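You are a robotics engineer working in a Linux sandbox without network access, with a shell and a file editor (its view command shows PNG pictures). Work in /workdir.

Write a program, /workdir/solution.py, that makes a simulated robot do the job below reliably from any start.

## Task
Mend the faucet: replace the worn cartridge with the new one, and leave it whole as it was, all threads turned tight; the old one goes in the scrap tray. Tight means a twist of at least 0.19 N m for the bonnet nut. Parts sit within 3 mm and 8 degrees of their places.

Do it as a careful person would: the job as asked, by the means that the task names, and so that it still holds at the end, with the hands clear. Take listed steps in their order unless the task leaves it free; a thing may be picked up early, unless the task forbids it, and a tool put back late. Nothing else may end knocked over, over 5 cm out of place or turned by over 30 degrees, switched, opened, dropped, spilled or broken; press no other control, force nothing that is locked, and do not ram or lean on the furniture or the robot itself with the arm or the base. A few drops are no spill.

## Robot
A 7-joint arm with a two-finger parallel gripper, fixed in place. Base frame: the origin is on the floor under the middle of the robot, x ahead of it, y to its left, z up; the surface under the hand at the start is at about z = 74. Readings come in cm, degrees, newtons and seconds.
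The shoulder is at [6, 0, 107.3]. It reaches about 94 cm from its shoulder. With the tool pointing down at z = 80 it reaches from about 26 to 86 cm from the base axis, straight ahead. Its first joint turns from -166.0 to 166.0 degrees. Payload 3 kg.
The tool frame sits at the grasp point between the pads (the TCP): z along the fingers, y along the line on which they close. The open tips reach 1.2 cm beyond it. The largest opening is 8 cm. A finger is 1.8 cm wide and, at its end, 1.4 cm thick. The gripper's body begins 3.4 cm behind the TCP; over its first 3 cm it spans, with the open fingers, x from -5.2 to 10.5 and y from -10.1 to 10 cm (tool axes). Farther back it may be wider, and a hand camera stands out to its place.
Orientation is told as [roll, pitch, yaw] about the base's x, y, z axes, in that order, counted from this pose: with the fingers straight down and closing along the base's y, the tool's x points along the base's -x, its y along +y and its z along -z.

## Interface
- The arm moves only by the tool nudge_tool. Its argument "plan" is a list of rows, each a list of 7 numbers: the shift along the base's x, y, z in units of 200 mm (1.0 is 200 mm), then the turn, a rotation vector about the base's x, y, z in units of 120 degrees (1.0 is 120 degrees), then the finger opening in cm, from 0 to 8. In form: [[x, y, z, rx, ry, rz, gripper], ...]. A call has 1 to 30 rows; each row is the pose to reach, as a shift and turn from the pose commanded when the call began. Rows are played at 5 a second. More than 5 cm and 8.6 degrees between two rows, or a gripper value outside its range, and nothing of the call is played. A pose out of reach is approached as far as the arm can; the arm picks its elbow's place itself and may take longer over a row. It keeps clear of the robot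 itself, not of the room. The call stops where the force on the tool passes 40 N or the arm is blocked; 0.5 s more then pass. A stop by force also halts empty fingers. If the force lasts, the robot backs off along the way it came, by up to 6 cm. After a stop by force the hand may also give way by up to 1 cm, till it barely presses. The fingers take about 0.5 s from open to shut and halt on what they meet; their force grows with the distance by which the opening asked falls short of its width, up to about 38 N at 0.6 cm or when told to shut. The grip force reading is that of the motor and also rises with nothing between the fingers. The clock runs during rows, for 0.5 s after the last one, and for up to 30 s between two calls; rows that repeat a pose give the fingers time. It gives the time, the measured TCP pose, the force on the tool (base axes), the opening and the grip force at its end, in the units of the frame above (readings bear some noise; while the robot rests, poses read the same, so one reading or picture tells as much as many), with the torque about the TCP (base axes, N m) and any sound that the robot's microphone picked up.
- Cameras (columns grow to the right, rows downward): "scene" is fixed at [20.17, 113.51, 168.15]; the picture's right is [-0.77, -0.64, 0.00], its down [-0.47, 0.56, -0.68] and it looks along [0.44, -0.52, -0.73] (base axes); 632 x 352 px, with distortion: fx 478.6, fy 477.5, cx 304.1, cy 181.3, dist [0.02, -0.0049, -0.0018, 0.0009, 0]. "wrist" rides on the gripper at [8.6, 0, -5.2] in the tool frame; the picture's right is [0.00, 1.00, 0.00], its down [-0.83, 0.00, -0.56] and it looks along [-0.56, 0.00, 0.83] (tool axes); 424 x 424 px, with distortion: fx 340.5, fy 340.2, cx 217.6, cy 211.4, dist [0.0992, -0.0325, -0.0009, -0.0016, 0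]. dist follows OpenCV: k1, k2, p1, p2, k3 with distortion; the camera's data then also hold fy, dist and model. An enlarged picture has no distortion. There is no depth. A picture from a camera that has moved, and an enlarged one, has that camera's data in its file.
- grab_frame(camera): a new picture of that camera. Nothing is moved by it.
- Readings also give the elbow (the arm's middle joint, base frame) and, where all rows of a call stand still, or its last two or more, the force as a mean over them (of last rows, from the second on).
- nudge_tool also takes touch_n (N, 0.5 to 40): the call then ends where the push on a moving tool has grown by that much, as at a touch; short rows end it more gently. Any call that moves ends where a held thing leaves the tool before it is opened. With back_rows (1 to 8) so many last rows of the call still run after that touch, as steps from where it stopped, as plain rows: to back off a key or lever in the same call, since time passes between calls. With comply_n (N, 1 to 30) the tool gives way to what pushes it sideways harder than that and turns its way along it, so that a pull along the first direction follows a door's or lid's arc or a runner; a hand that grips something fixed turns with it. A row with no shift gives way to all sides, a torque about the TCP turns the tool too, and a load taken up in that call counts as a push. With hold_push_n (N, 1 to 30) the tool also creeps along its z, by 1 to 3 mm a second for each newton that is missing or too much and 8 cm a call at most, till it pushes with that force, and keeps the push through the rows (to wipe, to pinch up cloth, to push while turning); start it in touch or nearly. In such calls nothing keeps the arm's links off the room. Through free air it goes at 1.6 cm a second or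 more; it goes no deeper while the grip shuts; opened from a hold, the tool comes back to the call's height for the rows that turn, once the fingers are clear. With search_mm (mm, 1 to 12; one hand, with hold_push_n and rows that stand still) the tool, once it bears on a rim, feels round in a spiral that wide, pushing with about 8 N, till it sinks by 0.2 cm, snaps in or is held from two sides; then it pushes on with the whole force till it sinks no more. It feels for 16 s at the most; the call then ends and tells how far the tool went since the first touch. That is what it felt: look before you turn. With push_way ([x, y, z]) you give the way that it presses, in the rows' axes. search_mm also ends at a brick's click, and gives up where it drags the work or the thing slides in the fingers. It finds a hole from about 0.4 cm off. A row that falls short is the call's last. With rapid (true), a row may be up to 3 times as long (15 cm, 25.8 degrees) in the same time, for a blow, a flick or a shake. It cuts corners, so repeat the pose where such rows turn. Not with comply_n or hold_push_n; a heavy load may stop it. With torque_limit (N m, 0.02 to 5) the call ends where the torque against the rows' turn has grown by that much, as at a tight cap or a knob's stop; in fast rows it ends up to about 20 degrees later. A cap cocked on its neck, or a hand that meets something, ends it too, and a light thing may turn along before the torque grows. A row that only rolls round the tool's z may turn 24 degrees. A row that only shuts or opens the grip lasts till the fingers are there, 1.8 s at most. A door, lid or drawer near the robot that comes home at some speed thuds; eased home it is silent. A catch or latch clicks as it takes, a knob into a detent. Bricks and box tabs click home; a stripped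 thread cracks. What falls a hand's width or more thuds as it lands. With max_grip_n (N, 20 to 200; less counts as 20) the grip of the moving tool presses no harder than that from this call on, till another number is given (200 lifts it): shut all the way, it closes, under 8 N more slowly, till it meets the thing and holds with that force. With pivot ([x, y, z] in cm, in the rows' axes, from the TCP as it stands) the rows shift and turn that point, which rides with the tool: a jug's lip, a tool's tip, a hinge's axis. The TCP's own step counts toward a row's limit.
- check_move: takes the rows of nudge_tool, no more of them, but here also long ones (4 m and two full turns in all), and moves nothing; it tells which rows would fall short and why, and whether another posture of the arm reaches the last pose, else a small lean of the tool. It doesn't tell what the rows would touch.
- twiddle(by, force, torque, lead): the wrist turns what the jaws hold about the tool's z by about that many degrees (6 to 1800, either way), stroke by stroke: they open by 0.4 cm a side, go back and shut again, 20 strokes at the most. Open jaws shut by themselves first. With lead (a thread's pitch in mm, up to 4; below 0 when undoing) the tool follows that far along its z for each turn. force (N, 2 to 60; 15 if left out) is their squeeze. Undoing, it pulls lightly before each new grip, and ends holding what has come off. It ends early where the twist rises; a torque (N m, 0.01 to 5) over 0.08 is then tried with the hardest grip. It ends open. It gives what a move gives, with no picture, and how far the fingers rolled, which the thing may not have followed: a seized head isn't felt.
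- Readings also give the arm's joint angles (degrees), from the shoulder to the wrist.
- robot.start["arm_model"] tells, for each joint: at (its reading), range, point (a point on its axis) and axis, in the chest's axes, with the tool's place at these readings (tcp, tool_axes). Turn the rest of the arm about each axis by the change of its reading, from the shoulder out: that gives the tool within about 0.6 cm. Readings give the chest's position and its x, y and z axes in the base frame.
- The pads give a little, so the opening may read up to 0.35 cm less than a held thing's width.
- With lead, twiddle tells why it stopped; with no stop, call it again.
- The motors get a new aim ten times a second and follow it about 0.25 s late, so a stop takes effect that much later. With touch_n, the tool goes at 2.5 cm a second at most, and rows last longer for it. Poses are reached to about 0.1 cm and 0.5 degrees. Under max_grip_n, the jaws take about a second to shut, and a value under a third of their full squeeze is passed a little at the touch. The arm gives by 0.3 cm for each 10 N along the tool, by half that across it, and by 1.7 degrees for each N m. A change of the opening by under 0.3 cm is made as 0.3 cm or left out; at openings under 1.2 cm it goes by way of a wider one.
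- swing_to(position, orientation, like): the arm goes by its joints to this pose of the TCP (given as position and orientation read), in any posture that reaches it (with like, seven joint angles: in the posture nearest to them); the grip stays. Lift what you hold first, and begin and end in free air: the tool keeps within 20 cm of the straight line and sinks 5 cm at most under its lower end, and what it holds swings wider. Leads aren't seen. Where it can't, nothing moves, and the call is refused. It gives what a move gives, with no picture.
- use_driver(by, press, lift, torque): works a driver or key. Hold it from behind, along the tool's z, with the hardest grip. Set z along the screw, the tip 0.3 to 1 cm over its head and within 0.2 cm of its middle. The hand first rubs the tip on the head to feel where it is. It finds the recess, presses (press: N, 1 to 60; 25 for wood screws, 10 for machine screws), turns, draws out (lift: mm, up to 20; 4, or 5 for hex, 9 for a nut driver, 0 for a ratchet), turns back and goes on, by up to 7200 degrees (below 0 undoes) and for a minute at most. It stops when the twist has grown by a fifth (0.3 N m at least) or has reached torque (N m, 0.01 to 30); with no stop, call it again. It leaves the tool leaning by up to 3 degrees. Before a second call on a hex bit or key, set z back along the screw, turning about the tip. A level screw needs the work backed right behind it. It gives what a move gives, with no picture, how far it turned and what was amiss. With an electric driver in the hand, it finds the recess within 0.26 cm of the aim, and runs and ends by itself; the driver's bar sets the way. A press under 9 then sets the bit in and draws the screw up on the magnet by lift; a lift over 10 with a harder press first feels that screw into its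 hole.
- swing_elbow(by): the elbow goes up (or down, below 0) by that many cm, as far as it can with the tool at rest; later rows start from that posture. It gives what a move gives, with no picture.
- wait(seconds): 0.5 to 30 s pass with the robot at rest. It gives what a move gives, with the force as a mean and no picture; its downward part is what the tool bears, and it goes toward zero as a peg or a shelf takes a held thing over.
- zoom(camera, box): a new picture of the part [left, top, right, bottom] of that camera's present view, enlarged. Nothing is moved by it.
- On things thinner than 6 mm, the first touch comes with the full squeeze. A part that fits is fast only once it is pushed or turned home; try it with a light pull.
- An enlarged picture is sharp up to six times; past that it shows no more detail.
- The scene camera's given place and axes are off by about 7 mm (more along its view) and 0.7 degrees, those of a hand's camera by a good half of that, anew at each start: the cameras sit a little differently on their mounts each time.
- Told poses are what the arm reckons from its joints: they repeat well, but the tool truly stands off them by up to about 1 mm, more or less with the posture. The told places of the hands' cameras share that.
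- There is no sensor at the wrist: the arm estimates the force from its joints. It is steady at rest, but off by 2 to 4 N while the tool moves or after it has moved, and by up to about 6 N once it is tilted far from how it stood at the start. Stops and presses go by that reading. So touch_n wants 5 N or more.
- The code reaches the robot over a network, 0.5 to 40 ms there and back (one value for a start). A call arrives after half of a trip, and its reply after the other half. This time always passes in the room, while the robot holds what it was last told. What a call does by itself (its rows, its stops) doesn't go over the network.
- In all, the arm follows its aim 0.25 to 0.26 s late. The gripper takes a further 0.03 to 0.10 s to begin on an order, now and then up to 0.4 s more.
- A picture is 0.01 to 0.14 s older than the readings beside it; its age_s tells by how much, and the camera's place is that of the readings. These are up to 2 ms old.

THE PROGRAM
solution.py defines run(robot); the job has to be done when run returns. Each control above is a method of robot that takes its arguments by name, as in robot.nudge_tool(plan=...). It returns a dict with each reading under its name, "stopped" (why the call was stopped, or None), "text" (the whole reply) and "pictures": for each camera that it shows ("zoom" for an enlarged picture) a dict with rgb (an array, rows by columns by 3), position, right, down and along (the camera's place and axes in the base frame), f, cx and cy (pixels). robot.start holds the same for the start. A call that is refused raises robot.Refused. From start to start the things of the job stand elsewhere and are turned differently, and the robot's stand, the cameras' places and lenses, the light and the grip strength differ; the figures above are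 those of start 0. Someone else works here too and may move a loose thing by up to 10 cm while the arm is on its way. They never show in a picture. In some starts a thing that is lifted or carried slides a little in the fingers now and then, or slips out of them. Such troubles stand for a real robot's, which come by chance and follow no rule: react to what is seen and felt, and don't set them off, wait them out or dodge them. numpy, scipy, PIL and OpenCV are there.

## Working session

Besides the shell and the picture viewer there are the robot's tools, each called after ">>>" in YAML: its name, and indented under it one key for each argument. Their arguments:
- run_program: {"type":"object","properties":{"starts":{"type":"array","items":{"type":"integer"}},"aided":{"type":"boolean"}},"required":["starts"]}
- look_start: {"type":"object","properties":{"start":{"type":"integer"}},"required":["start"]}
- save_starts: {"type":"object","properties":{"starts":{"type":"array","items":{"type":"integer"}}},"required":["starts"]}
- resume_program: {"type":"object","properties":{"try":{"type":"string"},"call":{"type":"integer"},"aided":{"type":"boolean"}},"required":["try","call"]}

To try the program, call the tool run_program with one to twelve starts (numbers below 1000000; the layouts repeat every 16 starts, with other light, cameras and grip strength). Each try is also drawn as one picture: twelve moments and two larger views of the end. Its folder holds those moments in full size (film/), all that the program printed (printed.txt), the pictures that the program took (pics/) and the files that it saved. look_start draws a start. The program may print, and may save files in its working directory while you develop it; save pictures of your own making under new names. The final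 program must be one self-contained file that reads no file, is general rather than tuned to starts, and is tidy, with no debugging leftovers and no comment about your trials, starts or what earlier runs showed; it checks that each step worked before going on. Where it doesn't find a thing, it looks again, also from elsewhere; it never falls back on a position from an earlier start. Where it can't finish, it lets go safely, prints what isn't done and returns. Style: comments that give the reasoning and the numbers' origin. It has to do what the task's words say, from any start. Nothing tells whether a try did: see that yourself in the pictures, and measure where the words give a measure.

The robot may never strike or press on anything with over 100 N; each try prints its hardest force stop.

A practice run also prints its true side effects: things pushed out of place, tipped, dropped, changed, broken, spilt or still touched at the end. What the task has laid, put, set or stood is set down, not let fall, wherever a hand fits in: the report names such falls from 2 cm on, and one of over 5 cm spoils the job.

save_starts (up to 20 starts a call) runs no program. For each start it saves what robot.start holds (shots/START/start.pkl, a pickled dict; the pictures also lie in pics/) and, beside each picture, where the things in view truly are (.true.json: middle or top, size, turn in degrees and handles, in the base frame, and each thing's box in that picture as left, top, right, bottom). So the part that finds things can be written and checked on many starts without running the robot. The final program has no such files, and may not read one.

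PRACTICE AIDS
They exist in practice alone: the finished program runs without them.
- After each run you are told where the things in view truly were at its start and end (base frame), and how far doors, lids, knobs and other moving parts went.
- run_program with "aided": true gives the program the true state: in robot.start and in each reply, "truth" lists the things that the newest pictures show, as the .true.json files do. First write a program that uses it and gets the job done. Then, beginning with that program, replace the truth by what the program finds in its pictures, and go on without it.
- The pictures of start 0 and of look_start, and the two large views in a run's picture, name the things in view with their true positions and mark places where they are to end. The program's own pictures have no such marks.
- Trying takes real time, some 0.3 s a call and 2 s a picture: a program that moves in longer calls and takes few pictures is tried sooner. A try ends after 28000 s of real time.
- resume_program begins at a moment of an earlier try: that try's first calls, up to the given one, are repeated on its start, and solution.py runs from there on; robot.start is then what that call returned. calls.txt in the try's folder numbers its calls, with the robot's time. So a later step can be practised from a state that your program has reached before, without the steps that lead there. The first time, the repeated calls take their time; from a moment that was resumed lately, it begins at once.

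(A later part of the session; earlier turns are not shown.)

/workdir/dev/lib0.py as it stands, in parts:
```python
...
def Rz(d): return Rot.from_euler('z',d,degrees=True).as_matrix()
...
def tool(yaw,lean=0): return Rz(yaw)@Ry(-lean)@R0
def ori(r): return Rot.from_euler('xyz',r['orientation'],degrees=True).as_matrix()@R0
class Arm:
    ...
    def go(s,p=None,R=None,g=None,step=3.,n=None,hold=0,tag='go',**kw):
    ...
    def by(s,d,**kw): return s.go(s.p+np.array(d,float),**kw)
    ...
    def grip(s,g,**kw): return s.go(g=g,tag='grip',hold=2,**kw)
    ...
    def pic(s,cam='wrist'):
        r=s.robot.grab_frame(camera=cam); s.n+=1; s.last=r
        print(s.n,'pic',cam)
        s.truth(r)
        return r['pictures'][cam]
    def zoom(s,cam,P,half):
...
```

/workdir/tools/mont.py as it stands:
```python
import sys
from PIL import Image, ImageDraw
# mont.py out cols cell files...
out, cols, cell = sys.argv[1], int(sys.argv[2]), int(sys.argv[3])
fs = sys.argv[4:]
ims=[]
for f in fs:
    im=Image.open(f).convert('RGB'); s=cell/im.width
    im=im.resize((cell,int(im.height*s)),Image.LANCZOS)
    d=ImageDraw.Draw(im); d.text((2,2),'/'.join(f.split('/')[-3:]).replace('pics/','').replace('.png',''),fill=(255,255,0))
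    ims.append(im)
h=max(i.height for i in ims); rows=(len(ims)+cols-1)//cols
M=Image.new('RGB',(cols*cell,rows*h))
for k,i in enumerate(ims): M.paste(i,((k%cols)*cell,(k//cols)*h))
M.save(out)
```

```bash
cd /workdir; cat runs/017_start0/printed.txt | grep -v "mean force: [^|]*$" | sed 's/ j \[[^]]*\]//' | cut -c1-200;  python3 tools/mont.py tmp/m.png 5 380 $(ls runs/017_start0/pics/*.png)
```

```text
1 go t 412.4 p [65.05, 50.01, 98.01] o [0.0, 0.0, 0.3] F [1.0, -0.3, -0.8] T [0.07, 0.13, -0.23] w 7.15 0.1   []
2 go t 414.8 p [42.05, 50.03, 98.0] o [0.1, -0.2, 60.5] F [0.6, -0.7, -0.2] T [0.11, 0.13, -0.15] w 3.95 0.1   []
3 go t 417.0 p [42.18, 50.07, 75.38] o [0.1, -0.1, 60.4] F [0.5, -0.6, 0.6] T [0.09, 0.02, -0.15] w 3.95 0.0   []
4 grip t 419.5 p [42.14, 50.02, 75.35] o [0.1, -0.1, 60.4] F [0.7, -0.8, 0.4] T [0.17, 0.08, -0.04] w 0.0 29.9   []
5 go t 421.7 p [42.14, 49.96, 98.03] o [0.1, -0.1, 60.3] F [0.5, 0.3, -1.3] T [-0.04, 0.04, -0.2] w 0.0 29.4   []
6 go t 424.0 p [65.01, 49.92, 96.89] o [0.0, 0.1, 30.1] F [0.0, 0.3, 0.0] T [-0.03, 0.13, -0.1] w 0.0 29.3   []
7 go t 425.0 p [64.99, 49.92, 95.12] o [0.0, 0.0, 30.1] F [-0.4, -0.6, 6.2] T [-0.06, 0.17, -0.07] w 0.0 0.0 STOP stopped in row 1: the force on the tool passed its limit at 61 N (the readings are fro
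8 pic wrist
       {'name': 'new cartridge', 'centre': [65.0, 50.0, 89.8], 'size': [4.0, 3.5, 8.2], 'yaw': 92.0, 'tilt': 0, 'foot_top_z': [85.7, 93.9]}
       {'name': 'pressure ring', 'centre': [65.1, 50.0, 89.5], 'size': [3.7, 3.7, 0.8], 'yaw': -89.0, 'tilt': 0, 'foot_top_z': [89.1, 89.9]}
       {'name': 'limit ring', 'centre': [37.2, 42.3, 74.4], 'size': [2.3, 2.3, 0.8], 'yaw': -108.0, 'tilt': 0, 'foot_top_z': [74.0, 74.8]}
       {'name': 'faucet handle', 'centre': [44.5, 66.0, 75.3], 'size': [4.0, 11.2, 2.7], 'yaw': -90.0, 'tilt': 0, 'foot_top_z': [74.0, 76.7]}
       {'name': 'bonnet nut', 'centre': [65.0, 50.0, 88.0], 'size': [4.8, 4.8, 4.7], 'yaw': 157.0, 'tilt': 0, 'foot_top_z': [85.6, 90.3]}
       {'name': 'trim dome', 'centre': [49.4, 58.1, 77.2], 'size': [5.5, 5.5, 6.4], 'yaw': -87.0, 'tilt': 0, 'foot_top_z': [74.0, 80.3]}
       {'name': 'worn cartridge', 'centre': [53.8, 34.7, 78.5], 'size': [4.0, 3.5, 8.2], 'yaw': -91.0, 'tilt': 0, 'foot_top_z': [74.4, 82.6]}
       {'name': 'scrap tray', 'top': [53.7, 34.6, 74.4], 'size': [12.2, 10.2], 'yaw': 100.0}
       {'name': 'scrap tray', 'centre': [53.7, 34.6, 75.5], 'size': [13.0, 11.0, 3.0], 'yaw': 100.0, 'tilt': 0, 'foot_top_z': [74.0, 77.0]}
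9 go t 426.2 p [65.02, 49.91, 95.13] o [0.0, 0.0, 30.1] F [0.7, -1.0, 2.0] T [0.06, 0.1, -0.12] w 0.0 0.8 STOP stopped in row 3: the force on the tool changed by as much as was asked; the commanded po
10 pic wrist
11 grip t 427.6 p [65.01, 49.91, 95.13] o [0.0, 0.0, 30.1] F [-0.4, -0.1, 0.3] T [0.02, -0.12, -0.1] w 4.0 0.0   []
12 go t 428.7 p [64.97, 49.98, 103.09] o [0.0, 0.0, 30.2] F [0.6, -0.5, -1.0] T [0.13, 0.09, -0.13] w 4.0 0.1   []
13 pic wrist
14 go t 430.9 p [49.39, 58.12, 100.0] o [-0.1, 0.3, 90.1] F [0.5, -0.1, 0.6] T [0.02, 0.15, -0.12] w 7.5 0.1   []
15 go t 432.8 p [49.37, 58.21, 79.23] o [-0.1, 0.2, 90.0] F [0.2, 0.5, 0.3] T [0.04, -0.08, -0.14] w 7.5 0.1   []
16 grip t 434.2 p [49.35, 58.16, 79.16] o [0.0, 0.3, 90.0] F [1.1, 0.3, 0.5] T [0.12, 0.08, -0.04] w 5.41 37.9   []
17 go t 436.3 p [49.35, 58.08, 100.95] o [0.0, 0.1, 90.0] F [-0.7, -1.2, 0.1] T [0.23, -0.07, -0.18] w 5.41 38.7   []
18 go t 438.4 p [64.95, 49.99, 100.98] o [0.2, 0.2, 30.2] F [-1.7, -0.9, 0.3] T [-0.05, -0.17, -0.13] w 5.41 37.6   []
19 pic wrist
       {'name': 'trim dome', 'centre': [64.8, 50.0, 99.0], 'size': [5.5, 5.5, 6.4], 'yaw': -147.0, 'tilt': 0, 'foot_top_z': [95.8, 102.2]}
20 go t 439.4 p [64.99, 50.03, 96.94] o [0.1, 0.1, 30.3] F [0.7, 0.5, 0.3] T [-0.01, 0.15, -0.06] w 5.41 37.7   []
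21 go t 445.3 p [65.08, 50.0, 90.8] o [-0.1, 0.1, 29.9] F [1.3, 0.1, 2.6] T [-0.18, 0.01, -0.02] w 5.41 37.8 STOP stopped in row 27: the force on the tool changed by as much as was asked; the commande
22 pic wrist
       {'name': 'trim dome', 'centre': [65.0, 50.0, 88.8], 'size': [5.5, 5.5, 6.4], 'yaw': -147.0, 'tilt': 0, 'foot_top_z': [85.6, 92.0]}
23 go t 446.5 p [65.06, 50.01, 90.79] o [-0.2, 0.0, 29.9] F [2.4, -1.8, 4.2] T [-0.11, 0.08, -0.08] w 5.41 37.7   []
24 pic wrist
       {'name': 'trim dome', 'centre': [64.9, 50.0, 88.8], 'size': [5.5, 5.5, 6.4], 'yaw': -147.0, 'tilt': 0, 'foot_top_z': [85.6, 92.0]}
25 go t 447.6 p [65.07, 50.03, 90.78] o [-0.2, 0.0, 29.9] F [2.0, -2.4, 6.4] T [-0.14, 0.11, -0.07] w 5.41 37.5   []
26 pic wrist
       {'name': 'trim dome', 'centre': [65.0, 50.0, 88.8], 'size': [5.5, 5.5, 6.4], 'yaw': -147.0, 'tilt': 0, 'foot_top_z': [85.6, 92.0]}
27 go t 448.8 p [65.05, 50.01, 90.78] o [-0.2, -0.1, 29.9] F [2.7, -1.9, 6.8] T [-0.12, 0.07, -0.04] w 5.41 38.0   []
28 pic wrist
       {'name': 'trim dome', 'centre': [64.9, 50.0, 88.8], 'size': [5.5, 5.5, 6.4], 'yaw': -147.0, 'tilt': 0, 'foot_top_z': [85.6, 92.0]}
29 go t 450.0 p [65.07, 50.03, 90.78] o [-0.2, -0.2, 29.9] F [2.2, -2.3, 8.7] T [-0.08, 0.08, -0.05] w 5.4 37.7   []
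30 pic wrist
       {'name': 'trim dome', 'centre': [65.0, 50.0, 88.8], 'size': [5.5, 5.5, 6.4], 'yaw': -147.0, 'tilt': 0, 'foot_top_z': [85.6, 92.0]}
31 go t 451.2 p [65.07, 50.02, 90.77] o [-0.2, -0.2, 29.9] F [1.9, -2.2, 10.2] T [-0.11, 0.07, -0.06] w 5.4 38.2   []
32 pic wrist
       {'name': 'trim dome', 'centre': [64.9, 50.0, 88.8], 'size': [5.5, 5.5, 6.4], 'yaw': -147.0, 'tilt': 0, 'foot_top_z': [85.6, 92.0]}
33 go t 452.4 p [65.08, 50.03, 90.76] o [-0.2, -0.2, 29.9] F [1.4, -2.8, 13.1] T [-0.12, 0.08, -0.04] w 5.4 37.6   []
34 pic wrist
       {'name': 'trim dome', 'centre': [65.0, 50.0, 88.8], 'size': [5.5, 5.5, 6.4], 'yaw': -147.0, 'tilt': 0, 'foot_top_z': [85.6, 92.0]}
35 go t 453.5 p [65.09, 50.04, 90.76] o [-0.2, -0.3, 29.9] F [1.2, -3.1, 14.5] T [-0.12, 0.11, -0.06] w 5.4 37.5   []
36 pic wrist
37 go t 454.7 p [65.11, 50.0, 90.67] o [-0.1, -0.3, 29.9] F [0.4, -4.1, 16.7] T [-0.11, 0.26, -0.05] w 5.41 37.8   []
     | mean force: [0.71, -4.41, 16.3] | heard: snap
38 pic wrist
       {'name': 'trim dome', 'centre': [65.0, 50.0, 88.7], 'size': [5.5, 5.5, 6.4], 'yaw': -147.0, 'tilt': 0, 'foot_top_z': [85.5, 91.9]}
39 grip t 456.5 p [65.11, 50.0, 90.67] o [-0.1, -0.3, 29.8] F [-0.2, -0.1, -0.7] T [0.1, -0.04, -0.02] w 7.51 0.2   []
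40 go t 457.6 p [64.97, 50.05, 97.55] o [-0.1, -0.3, 29.9] F [0.0, -0.3, 0.2] T [0.12, -0.01, -0.06] w 7.51 0.2   []
41 pic wrist
42 go t 459.8 p [48.05, 66.02, 100.04] o [0.1, -0.3, -0.1] F [0.4, -0.2, -0.7] T [0.11, 0.01, -0.12] w 6.01 0.0   []
43 go t 462.2 p [48.03, 66.05, 75.44] o [0.2, -0.2, 0.1] F [0.2, 0.4, 0.9] T [-0.01, 0.04, -0.08] w 6.01 0.0   []
44 grip t 463.5 p [48.01, 66.04, 75.39] o [0.2, -0.2, 0.1] F [1.0, -0.3, -0.7] T [0.15, 0.06, -0.21] w 4.0 38.2   []
45 go t 465.6 p [47.98, 66.05, 97.92] o [0.1, -0.2, 0.1] F [0.1, 0.4, -1.3] T [-0.07, 0.1, -0.28] w 4.0 38.3   []
46 go t 467.8 p [64.87, 50.15, 97.99] o [0.2, -0.2, 0.1] F [-0.8, 0.4, -0.2] T [-0.08, -0.17, -0.18] w 4.0 38.0   []
47 pic wrist
       {'name': 'faucet handle', 'centre': [61.4, 50.1, 97.9], 'size': [4.0, 11.2, 2.7], 'yaw': -89.0, 'tilt': 0, 'foot_top_z': [96.6, 99.3]}
48 go t 468.6 p [64.88, 50.08, 96.05] o [0.2, -0.3, 0.1] F [0.0, -0.8, -1.5] T [0.06, -0.01, -0.1] w 4.0 37.6   []
49 go t 472.2 p [64.96, 50.04, 93.46] o [0.2, -0.2, 0.1] F [-0.8, -0.7, 1.3] T [-0.02, -0.12, -0.02] w 4.0 37.7 STOP stopped in row 16: the force on the tool changed by as much as was asked; the comma
50 pic wrist
       {'name': 'new cartridge', 'centre': [65.0, 50.1, 89.8], 'size': [4.0, 3.5, 8.2], 'yaw': 91.0, 'tilt': 0, 'foot_top_z': [85.7, 93.9]}
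       {'name': 'faucet handle', 'centre': [61.4, 50.0, 93.4], 'size': [4.0, 11.2, 2.7], 'yaw': -89.0, 'tilt': 0, 'foot_top_z': [92.1, 94.8]}
51 grip t 473.6 p [64.95, 50.04, 93.46] o [0.2, -0.2, 0.1] F [-1.0, 0.0, 1.3] T [-0.03, -0.13, -0.01] w 6.0 0.0   []
52 go t 474.7 p [64.9, 50.04, 101.43] o [0.1, -0.2, 0.1] F [0.1, -0.5, -0.5] T [0.05, 0.03, -0.14] w 6.0 0.0   []
53 pic wrist
       {'name': 'faucet handle', 'centre': [61.4, 50.0, 93.3], 'size': [4.0, 11.2, 2.7], 'yaw': -89.0, 'tilt': 3, 'foot_top_z': [91.6, 94.9]}
```

View /workdir/tmp/m.png

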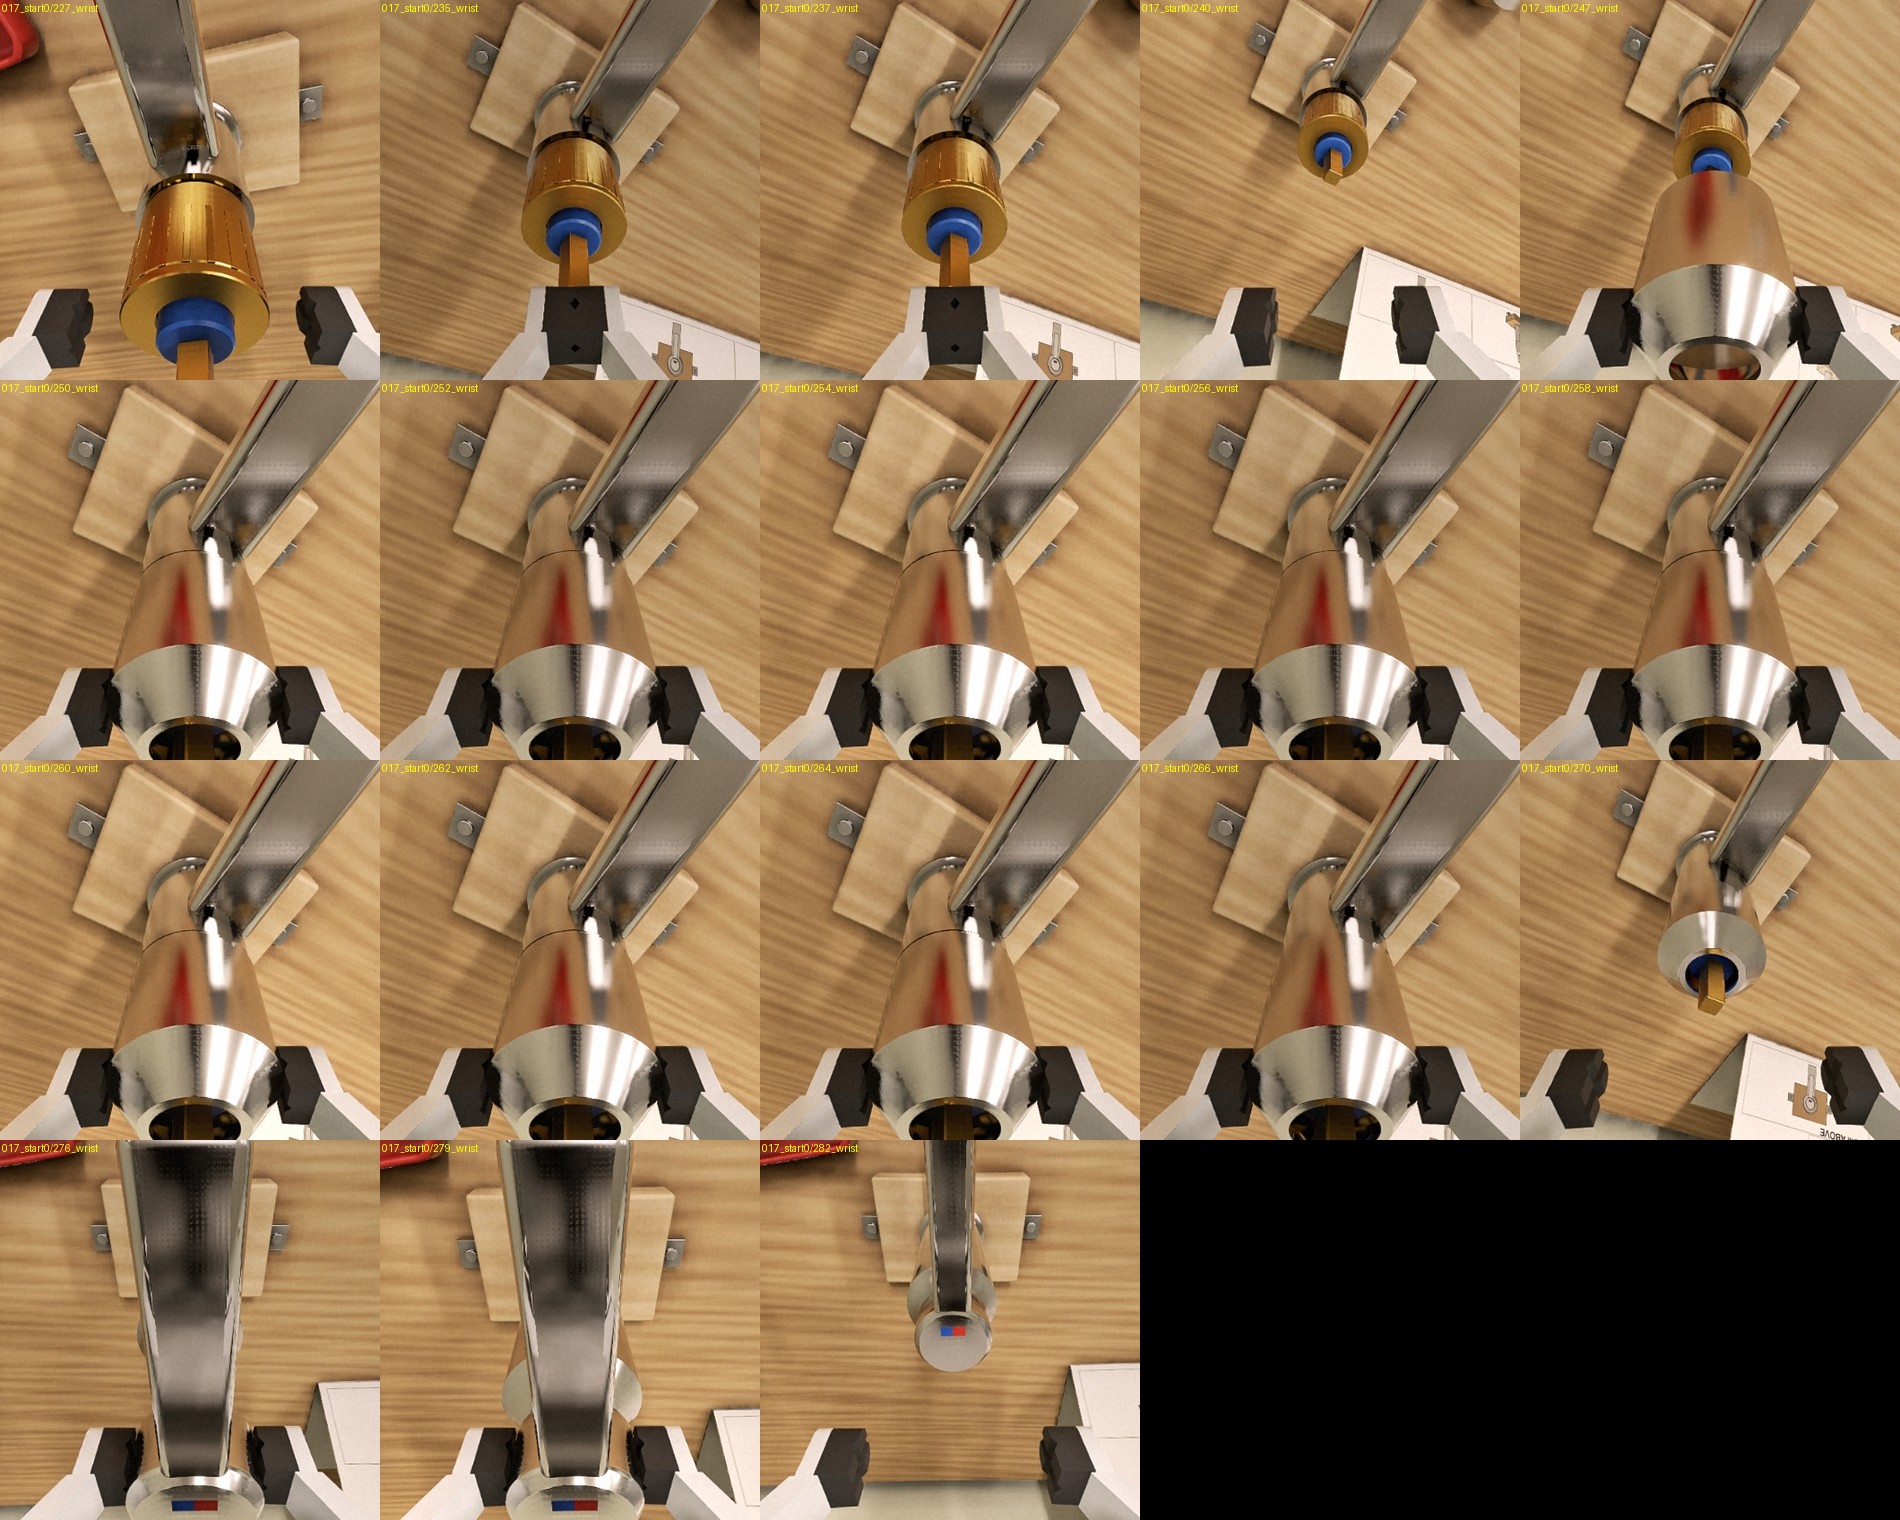

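```bash
cd /workdir; cat > dev/e1.py <<'E'
def run(robot):
    a=Arm(robot)
    T={t['name']:t for t in robot.start['truth'] if 'centre' in t}
    d=T.get('trim dome',dict(centre=[65,50,0],yaw=-90))
    F=np.array([*d['centre'][:2],94.6]); az=np.degrees(np.arctan2(F[1],F[0]-6))
    rec=[]
    def snap(tag,P=F,half=2.6,full=True):
        if full:
            p=a.pic(); rec.append((tag,{k:v for k,v in a.last.items() if k!='pictures'},p))
        z=a.zoom('wrist',P,half); rec.append((tag+'z',{k:v for k,v in a.r.items() if k!='pictures'},z))
    a.go([a.p[0],a.p[1],110])
    for yaw,lean,dz,off in [(0,0,10,(0,0)),(0,0,3,(0,0)),(-80,0,3,(0,0)),(-80,0,8,(0,3)),(90,0,3,(0,0)),(180,0,3,(0,0)),(180,0,8,(0,-3)),(90,25,4,(0,0)),(90,-25,4,(0,0)),(0,30,4,(0,0))]:
        R=tool(az+yaw,lean)
        a.go(F-R@np.array([off[0],off[1],dz]),R)
        snap('cal')
    a.go([40,45,100],tool(az))
    for g in (8,4,0):
        a.grip(g); snap('fing%d'%g,a.p,2.2 if g==0 else g/2+2)
    for yaw in (40,130,220,-50):
        a.go([45,62,92],tool(yaw),g=8)
        a.zoom('scene',a.p+[0,0,8],14)
    pickle.dump(rec,open('rec.pkl','wb'))
E
cat dev/lib0.py dev/e1.py > solution.py
```

```text
(no output)
```

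>>> run_program:
  starts: [0]
  aided: true

```text
start 0: the program ran to its end; ended at 44 s after 49 calls; force stops 0; side effects: none; picture: runs/018_start0/film.png
truly, at the start (base frame, cm): new cartridge middle [73.1, 33.8, 78.1], turned 94.0 degrees; faucet handle middle [61.4, 50.0, 93.2], turned -90.0 degrees; trim dome middle [65.0, 50.0, 88.7], turned -90.0 degrees; scrap tray top [53.7, 34.6, 74.4], turned 100.0 degrees; scrap tray middle [53.7, 34.6, 75.5], turned 100.0 degrees
truly, at the end (base frame, cm): new cartridge middle [73.1, 33.8, 78.1], turned 94.0 degrees; faucet handle middle [61.4, 50.0, 93.2], turned -90.0 degrees; trim dome middle [65.0, 50.0, 88.7], turned -90.0 degrees; scrap tray top [53.7, 34.6, 74.4], turned 100.0 degrees; scrap tray middle [53.7, 34.6, 75.5], turned 100.0 degrees
75.0]   []
21 pic wrist
22 zoom wrist [95, 150, 208, 263]
23 go t 21.1 p [66.09, 48.69, 98.22] o [-0.2, -25.2, 130.0] F [0.2, 0.5, 0.2] T [0.05, 0.0, -0.02] w 8.0 0.1 j [24.8, 52.8, 15.8, 54.2, 12.9, 76.6, -98.6]   []
24 pic wrist
25 zoom wrist [146, 195, 289, 337]
26 go t 23.2 p [63.94, 51.27, 98.29] o [0.0, 24.9, 130.3] F [0.2, -0.7, -0.8] T [0.03, -0.03, -0.15] w 8.0 0.1 j [49.5, 52.5, -4.1, 52.8, -22.0, 78.7, -78.2]   []
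27 pic wrist
28 zoom wrist [147, 195, 288, 337]
29 go t 26.5 p [63.5, 48.72, 98.1] o [0.2, -30.2, 40.0] F [0.6, 1.1, -0.7] T [0.03, 0.07, -0.12] w 8.0 0.1 j [47.8, 30.3, -7.9, 100.9, 9.7, 19.1, -6.4]   []
30 pic wrist
31 zoom wrist [146, 193, 289, 336]
32 go t 28.8 p [39.95, 45.02, 100.0] o [0.0, 0.0, 40.2] F [0.9, 1.0, -1.0] T [0.04, 0.01, -0.15] w 8.0 0.0 j [59.9, 7.2, -7.1, 120.5, 1.1, 52.3, 12.0]   []
33 grip t 30.0 p [39.99, 45.03, 100.0] o [0.1, 0.0, 40.2] F [1.0, 1.1, -1.0] T [0.04, 0.02, -0.14] w 8.0 0.0 j [59.8, 7.3, -7.1, 120.4, 1.2, 52.3, 11.9]   []
     | mean force: [1.07, 0.97, -0.91]
34 pic wrist
35 zoom wrist [0, 145, 424, 424]
36 grip t 31.4 p [39.99, 45.03, 100.0] o [0.1, 0.0, 40.2] F [1.0, 1.1, -1.0] T [0.03, 0.03, -0.14] w 4.0 0.2 j [59.8, 7.3, -7.1, 120.4, 1.2, 52.3, 11.9]   []
     | mean force: [1.06, 0.97, -0.93]
37 pic wrist
38 zoom wrist [66, 220, 366, 424]
39 grip t 32.8 p [39.99, 45.03, 100.0] o [0.1, 0.0, 40.2] F [1.3, 1.1, -0.8] T [0.03, 0.05, -0.14] w 0.0 29.6 j [59.8, 7.3, -7.1, 120.4, 1.2, 52.3, 11.9]   []
     | mean force: [1.06, 1.0, -0.91]
40 pic wrist
41 zoom wrist [134, 287, 298, 424]
42 go t 34.8 p [45.07, 62.02, 92.06] o [0.0, 0.1, 40.2] F [0.0, 0.7, -0.8] T [-0.08, -0.08, -0.21] w 8.0 0.1 j [61.9, 42.2, -5.5, 78.6, 4.3, 59.6, 15.4]   []
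43 zoom scene [243, 137, 517, 290]
44 go t 37.8 p [45.02, 62.0, 92.01] o [-0.1, 0.0, 130.2] F [0.6, -0.9, 0.3] T [0.07, 0.06, -0.03] w 8.0 0.1 j [50.8, 42.3, 9.5, 78.9, -7.4, 59.3, -68.5]   []
45 zoom scene [243, 137, 517, 290]
46 go t 40.8 p [45.03, 61.99, 92.02] o [0.2, 0.2, -139.9] F [-1.7, -0.6, -0.5] T [-0.01, -0.18, -0.11] w 8.0 0.1 j [39.0, 44.9, 25.9, 78.5, -20.9, 61.1, -151.7]   []
47 zoom scene [243, 137, 517, 290]
48 go t 43.8 p [45.11, 61.97, 92.04] o [0.1, 0.1, -63.7] F [0.5, -0.4, 0.3] T [0.05, 0.04, -0.09] w 8.0 0.1 j [13.5, 88.6, 95.6, 74.0, -90.2, 95.6, -208.8]   []
     | out of reach, approached as far as the arm can: row 11 (row 11: joint 7 at its end (1 is at the shoulder); short by 0.0 cm and 6.0 degrees)
49 zoom scene [243, 137, 517, 290]
```

```bash
cd /workdir; ls runs/018_start0; python3 tools/mont.py tmp/m.png 5 380 $(ls runs/018_start0/pics/*zoom.png | head -13);  python3 tools/mont.py tmp/m2.png 2 900 $(ls runs/018_start0/pics/*zoom.png | tail -4); python3 - <<'E'
import pickle,sys
exec(open('dev/lib0.py').read())
np.set_printoptions(precision=3)
for tag,r,p in pickle.load(open('runs/018_start0/rec.pkl','rb')):
    R=ori(r); print(tag,R.T@(np.array(p['position'])-r['position']),R.T@p['along'],R.T@p['right'],p['age_s'],p['f'],p['rgb'].shape,r['position'])
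E
```

```text
calls.txt
film
film.png
pics
printed.txt
rec.pkl
solution.pyTraceback (most recent call last):
  File "<stdin>", line 5, in <module>
  File "<string>", line 8, in ori
KeyError: 'orientation'
```

View /workdir/tmp/m.png

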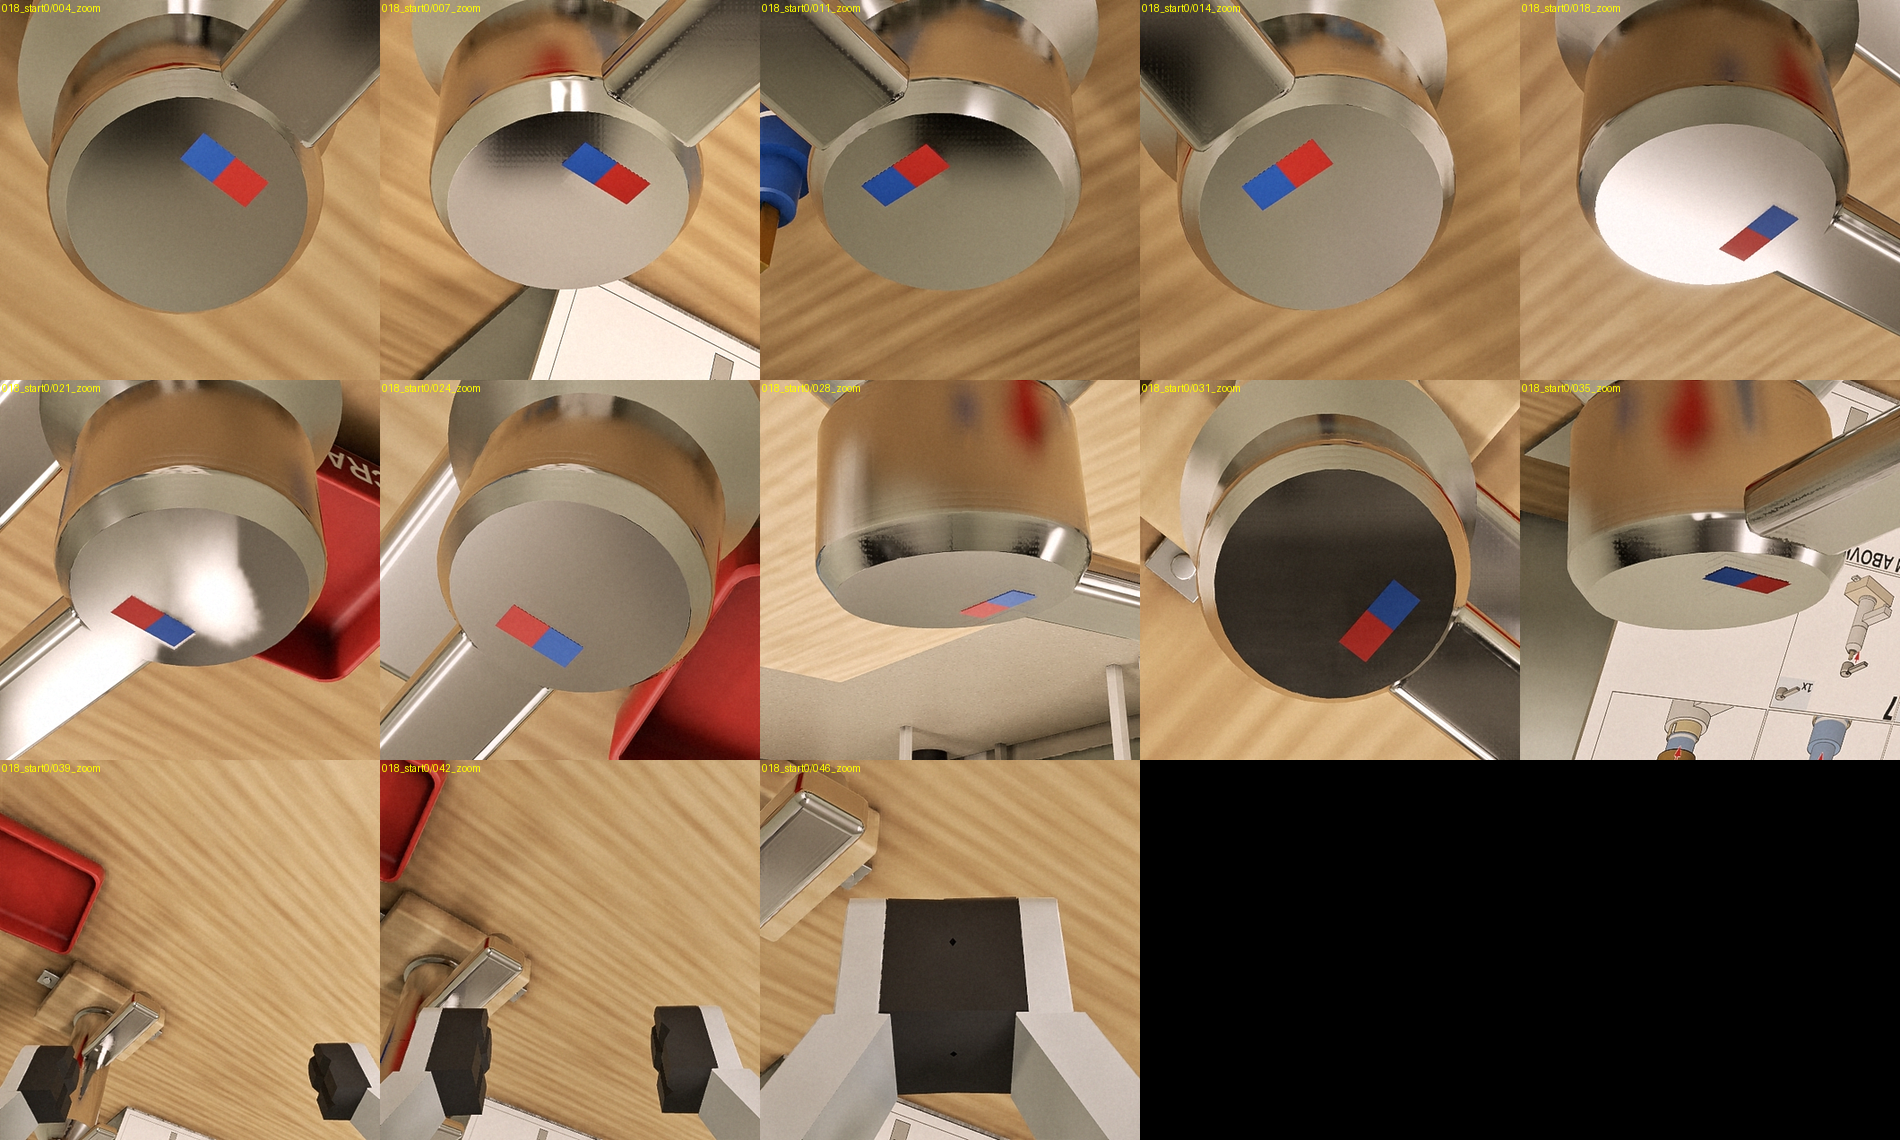

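View /workdir/tmp/m2.png

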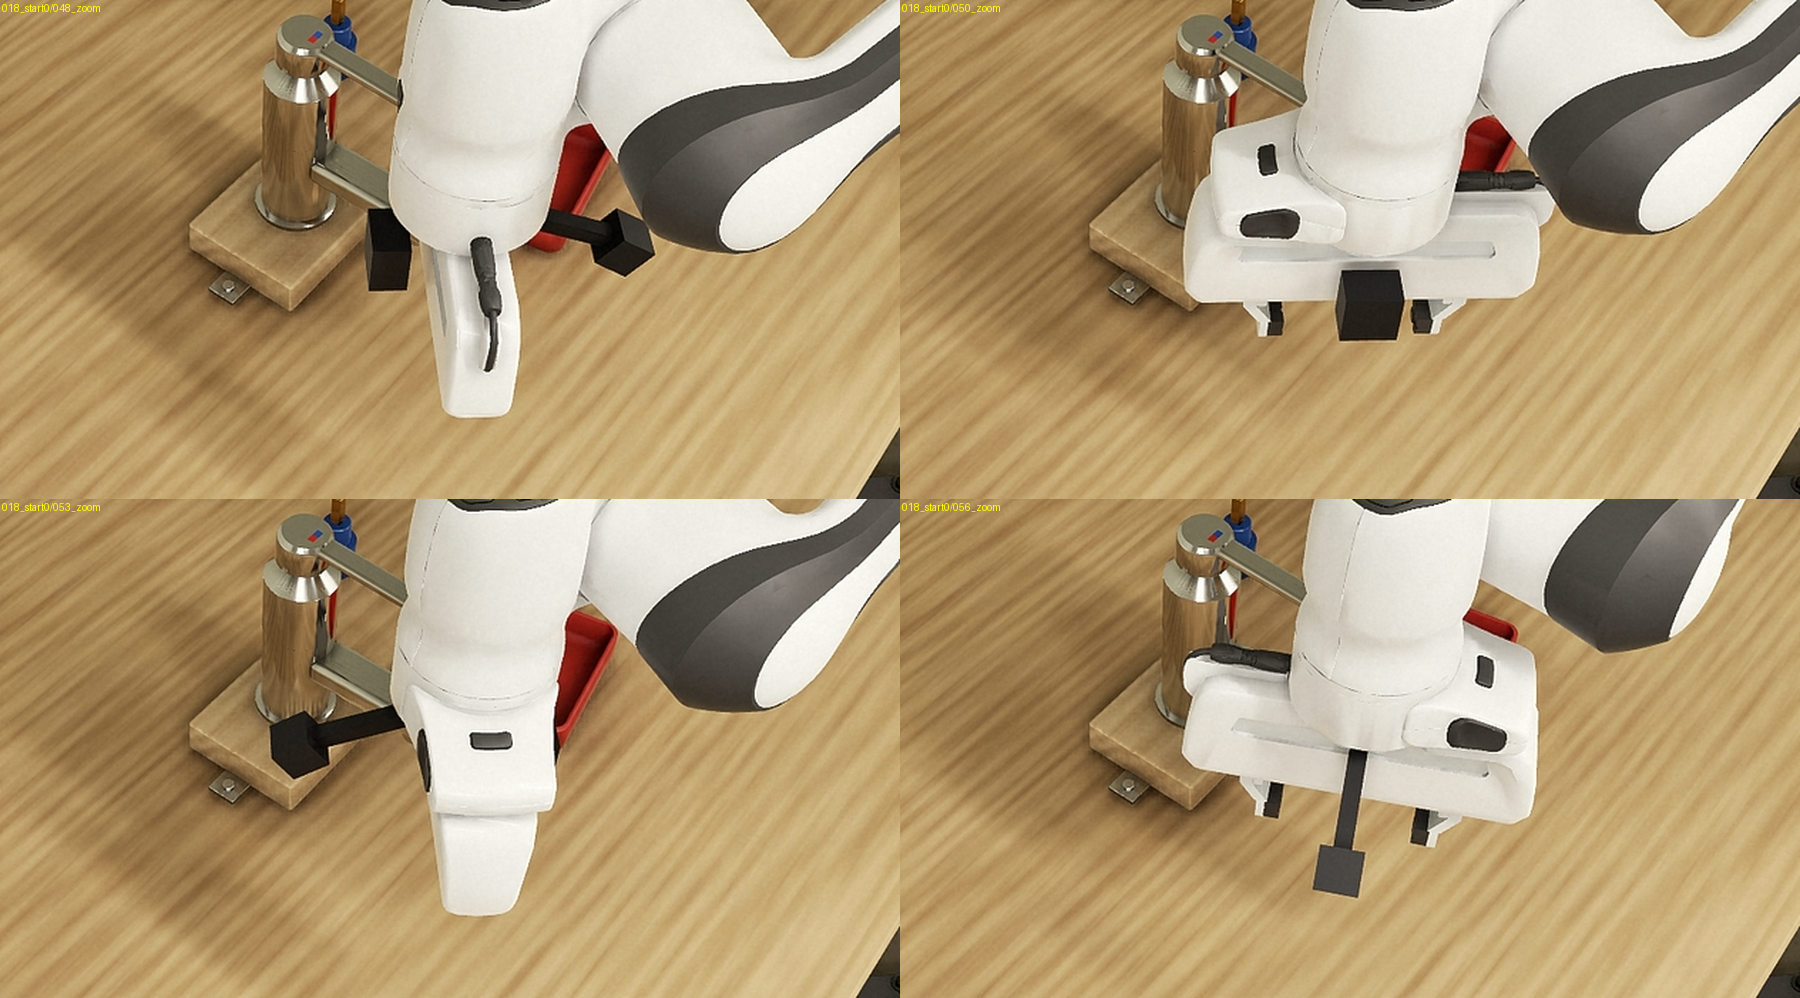

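```bash
cd /workdir; cat > tmp/cal.py <<'E'
import pickle,sys
exec(open('dev/lib0.py').read())
from scipy.optimize import least_squares
np.set_printoptions(precision=3)
rec=[x for x in pickle.load(open('runs/018_start0/rec.pkl','rb')) if x[0]=='calz']
obs=[]
for tag,r,p in rec:
    im=p['rgb'].astype(float); S=im.sum(2)+20
    blue=(im[...,2]-im[...,0])/S>.13; red=((im[...,0]-2*im[...,1]+im[...,2])/S>.17)&(im[...,0]>1.3*im[...,2])
    n,l,st,c=cv2.connectedComponentsWithStats(blue.astype('u1')); n2,l2,st2,c2=cv2.connectedComponentsWithStats(red.astype('u1'))
    best=min(((np.linalg.norm(c[i]-c2[j])/np.sqrt(st[i,4]),i,j) for i in range(1,n) for j in range(1,n2) if st[i,4]>200 and .5<st2[j,4]/st[i,4]<2))
    print(best,st[best[1],4],st2[best[2],4])
    obs.append((r,p,c[best[1]],c2[best[2]]))
Cn=np.array([[0,1,0],[-.827,0,-.562],[-.562,0,.827]]).T; u,_,v=np.linalg.svd(Cn); Cn=u@v; tn=np.array([8.64,0,-5.17])
for mode in ('cam','read'):
    def res(x):
        out=[]
        for r,p,b,rd in obs:
            if mode=='cam': C=np.array([p['right'],p['down'],p['along']]).T; o=np.array(p['position'])
            else: C=ori(r)@Cn; o=r['position']+ori(r)@tn
            o=o+C@x[:3]; C=C@Rot.from_rotvec(x[3:6]).as_matrix()
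            for P,uv in ((x[6:9]-x[9:12],b),(x[6:9]+x[9:12],rd)):
                q=C.T@(P-o); out+=list((q[:2]/q[2]-(uv-[p['cx'],p['cy']])/p['f'])*q[2])
        return np.array(out)
    s=least_squares(res,np.r_[np.zeros(6),64.3,50,94.6,0,.3,0])
    print(mode,s.x[:3],np.degrees(s.x[3:6]),s.x[6:],'rms',np.sqrt(np.mean(s.fun**2))); print(s.fun.reshape(-1,4))
    print(np.sqrt(np.diag(np.linalg.inv(s.jac.T@s.jac)))*.02)
E
python3 tmp/cal.py
```

```text
(np.float64(1.1084721628445264), 1, 3) 1737 1795
(np.float64(1.120779004615989), 1, 6) 1510 1489
(np.float64(1.1897736207395408), 3, 2) 1375 1675
(np.float64(1.2039978654757013), 1, 1) 1591 1813
(np.float64(1.1967519786904584), 1, 7) 1047 1038
(np.float64(1.296901676804969), 1, 11) 989 1152
(np.float64(1.2893550169299874), 1, 4) 1276 1464
(np.float64(1.5875657577658897), 1, 3) 473 455
(np.float64(1.1242664938656122), 1, 5) 1747 1913
(np.float64(1.4552531768539103), 1, 5) 688 673
cam [-0.036 -0.101 -0.476] [0.566 0.289 0.093] [64.117 49.89  94.727 -0.001  0.3   -0.   ] rms 0.013476647067884909
[[ 0.014 -0.011  0.013 -0.011]
 [-0.007  0.004 -0.008  0.003]
 [ 0.011  0.001  0.007  0.007]
 [-0.005  0.009 -0.006  0.01 ]
 [-0.013 -0.018 -0.024 -0.01 ]
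 [ 0.005  0.029  0.002  0.022]
 [-0.006  0.011 -0.007  0.007]
 [ 0.005 -0.002  0.018 -0.007]
 [-0.024 -0.012 -0.023 -0.013]
 [ 0.024 -0.012  0.024 -0.009]]
[0.045 0.062 0.06  0.004 0.003 0.003 0.007 0.006 0.028 0.005 0.005 0.006]
read [ 0.042 -0.143 -0.529] [0.219 0.026 0.474] [64.134 49.939 94.796  0.001  0.301  0.   ] rms 0.010971124469518334
[[ 0.013  0.007  0.013  0.009]
 [ 0.012  0.002  0.013 -0.   ]
 [ 0.007  0.01   0.003  0.019]
 [-0.013 -0.007 -0.011 -0.007]
 [ 0.009  0.001 -0.002  0.008]
 [ 0.005  0.013  0.001  0.008]
 [ 0.001 -0.005 -0.002 -0.007]
 [-0.011  0.016  0.003  0.011]
 [-0.008 -0.01  -0.007 -0.013]
 [-0.012 -0.027 -0.013 -0.027]]
[0.046 0.062 0.06  0.004 0.003 0.004 0.007 0.007 0.028 0.005 0.005 0.006]
```

```bash
cd /workdir; cat > dev/e1.py <<'E'
def run(robot):
    a=Arm(robot)
    s=robot.start
    T={}
    def upd(r):
        for t in r.get('truth',[]):
            if 'centre' in t: T[t['name']]=t
    upd(s)
    def pic():
        a.pic(); upd(a.last)
    d=T['trim dome']
    F=np.array([*d['centre'][:2],0]); az=np.degrees(np.arctan2(F[1],F[0]-6)); fy=d['yaw']+90
    U=Rz(fy)@[-1,0,0]; V=Rz(fy)@[0,1,0]
    a.go([a.p[0],a.p[1],108]); a.go(F+[0,0,102],tool(fy))
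    spots={'faucet handle':F+24*U+14*V,'trim dome':F+10*U+18*V,'limit ring':F+28*U+0*V}
    for name,z,zt,g in (('faucet handle',93.3,75.6,6),('trim dome',90.7,79.5,7.5),('limit ring',92.3,75.6,4)):
        a.go(F+[0,0,101],tool(fy),g=g); a.go(F+[0,0,z]); a.grip(0); pic()
        a.go(F+[0,0,101],step=2); pic()
        P=spots[name]
        a.go(P+[0,0,101]); pic()
        a.go(P+[0,0,zt+1.5]); pic()
        a.by([0,0,-3],touch_n=5,step=.3); a.grip(g); a.go(P+[0,0,101]); pic()
E
cat dev/lib0.py dev/e1.py > solution.py
```

```text
(no output)
```

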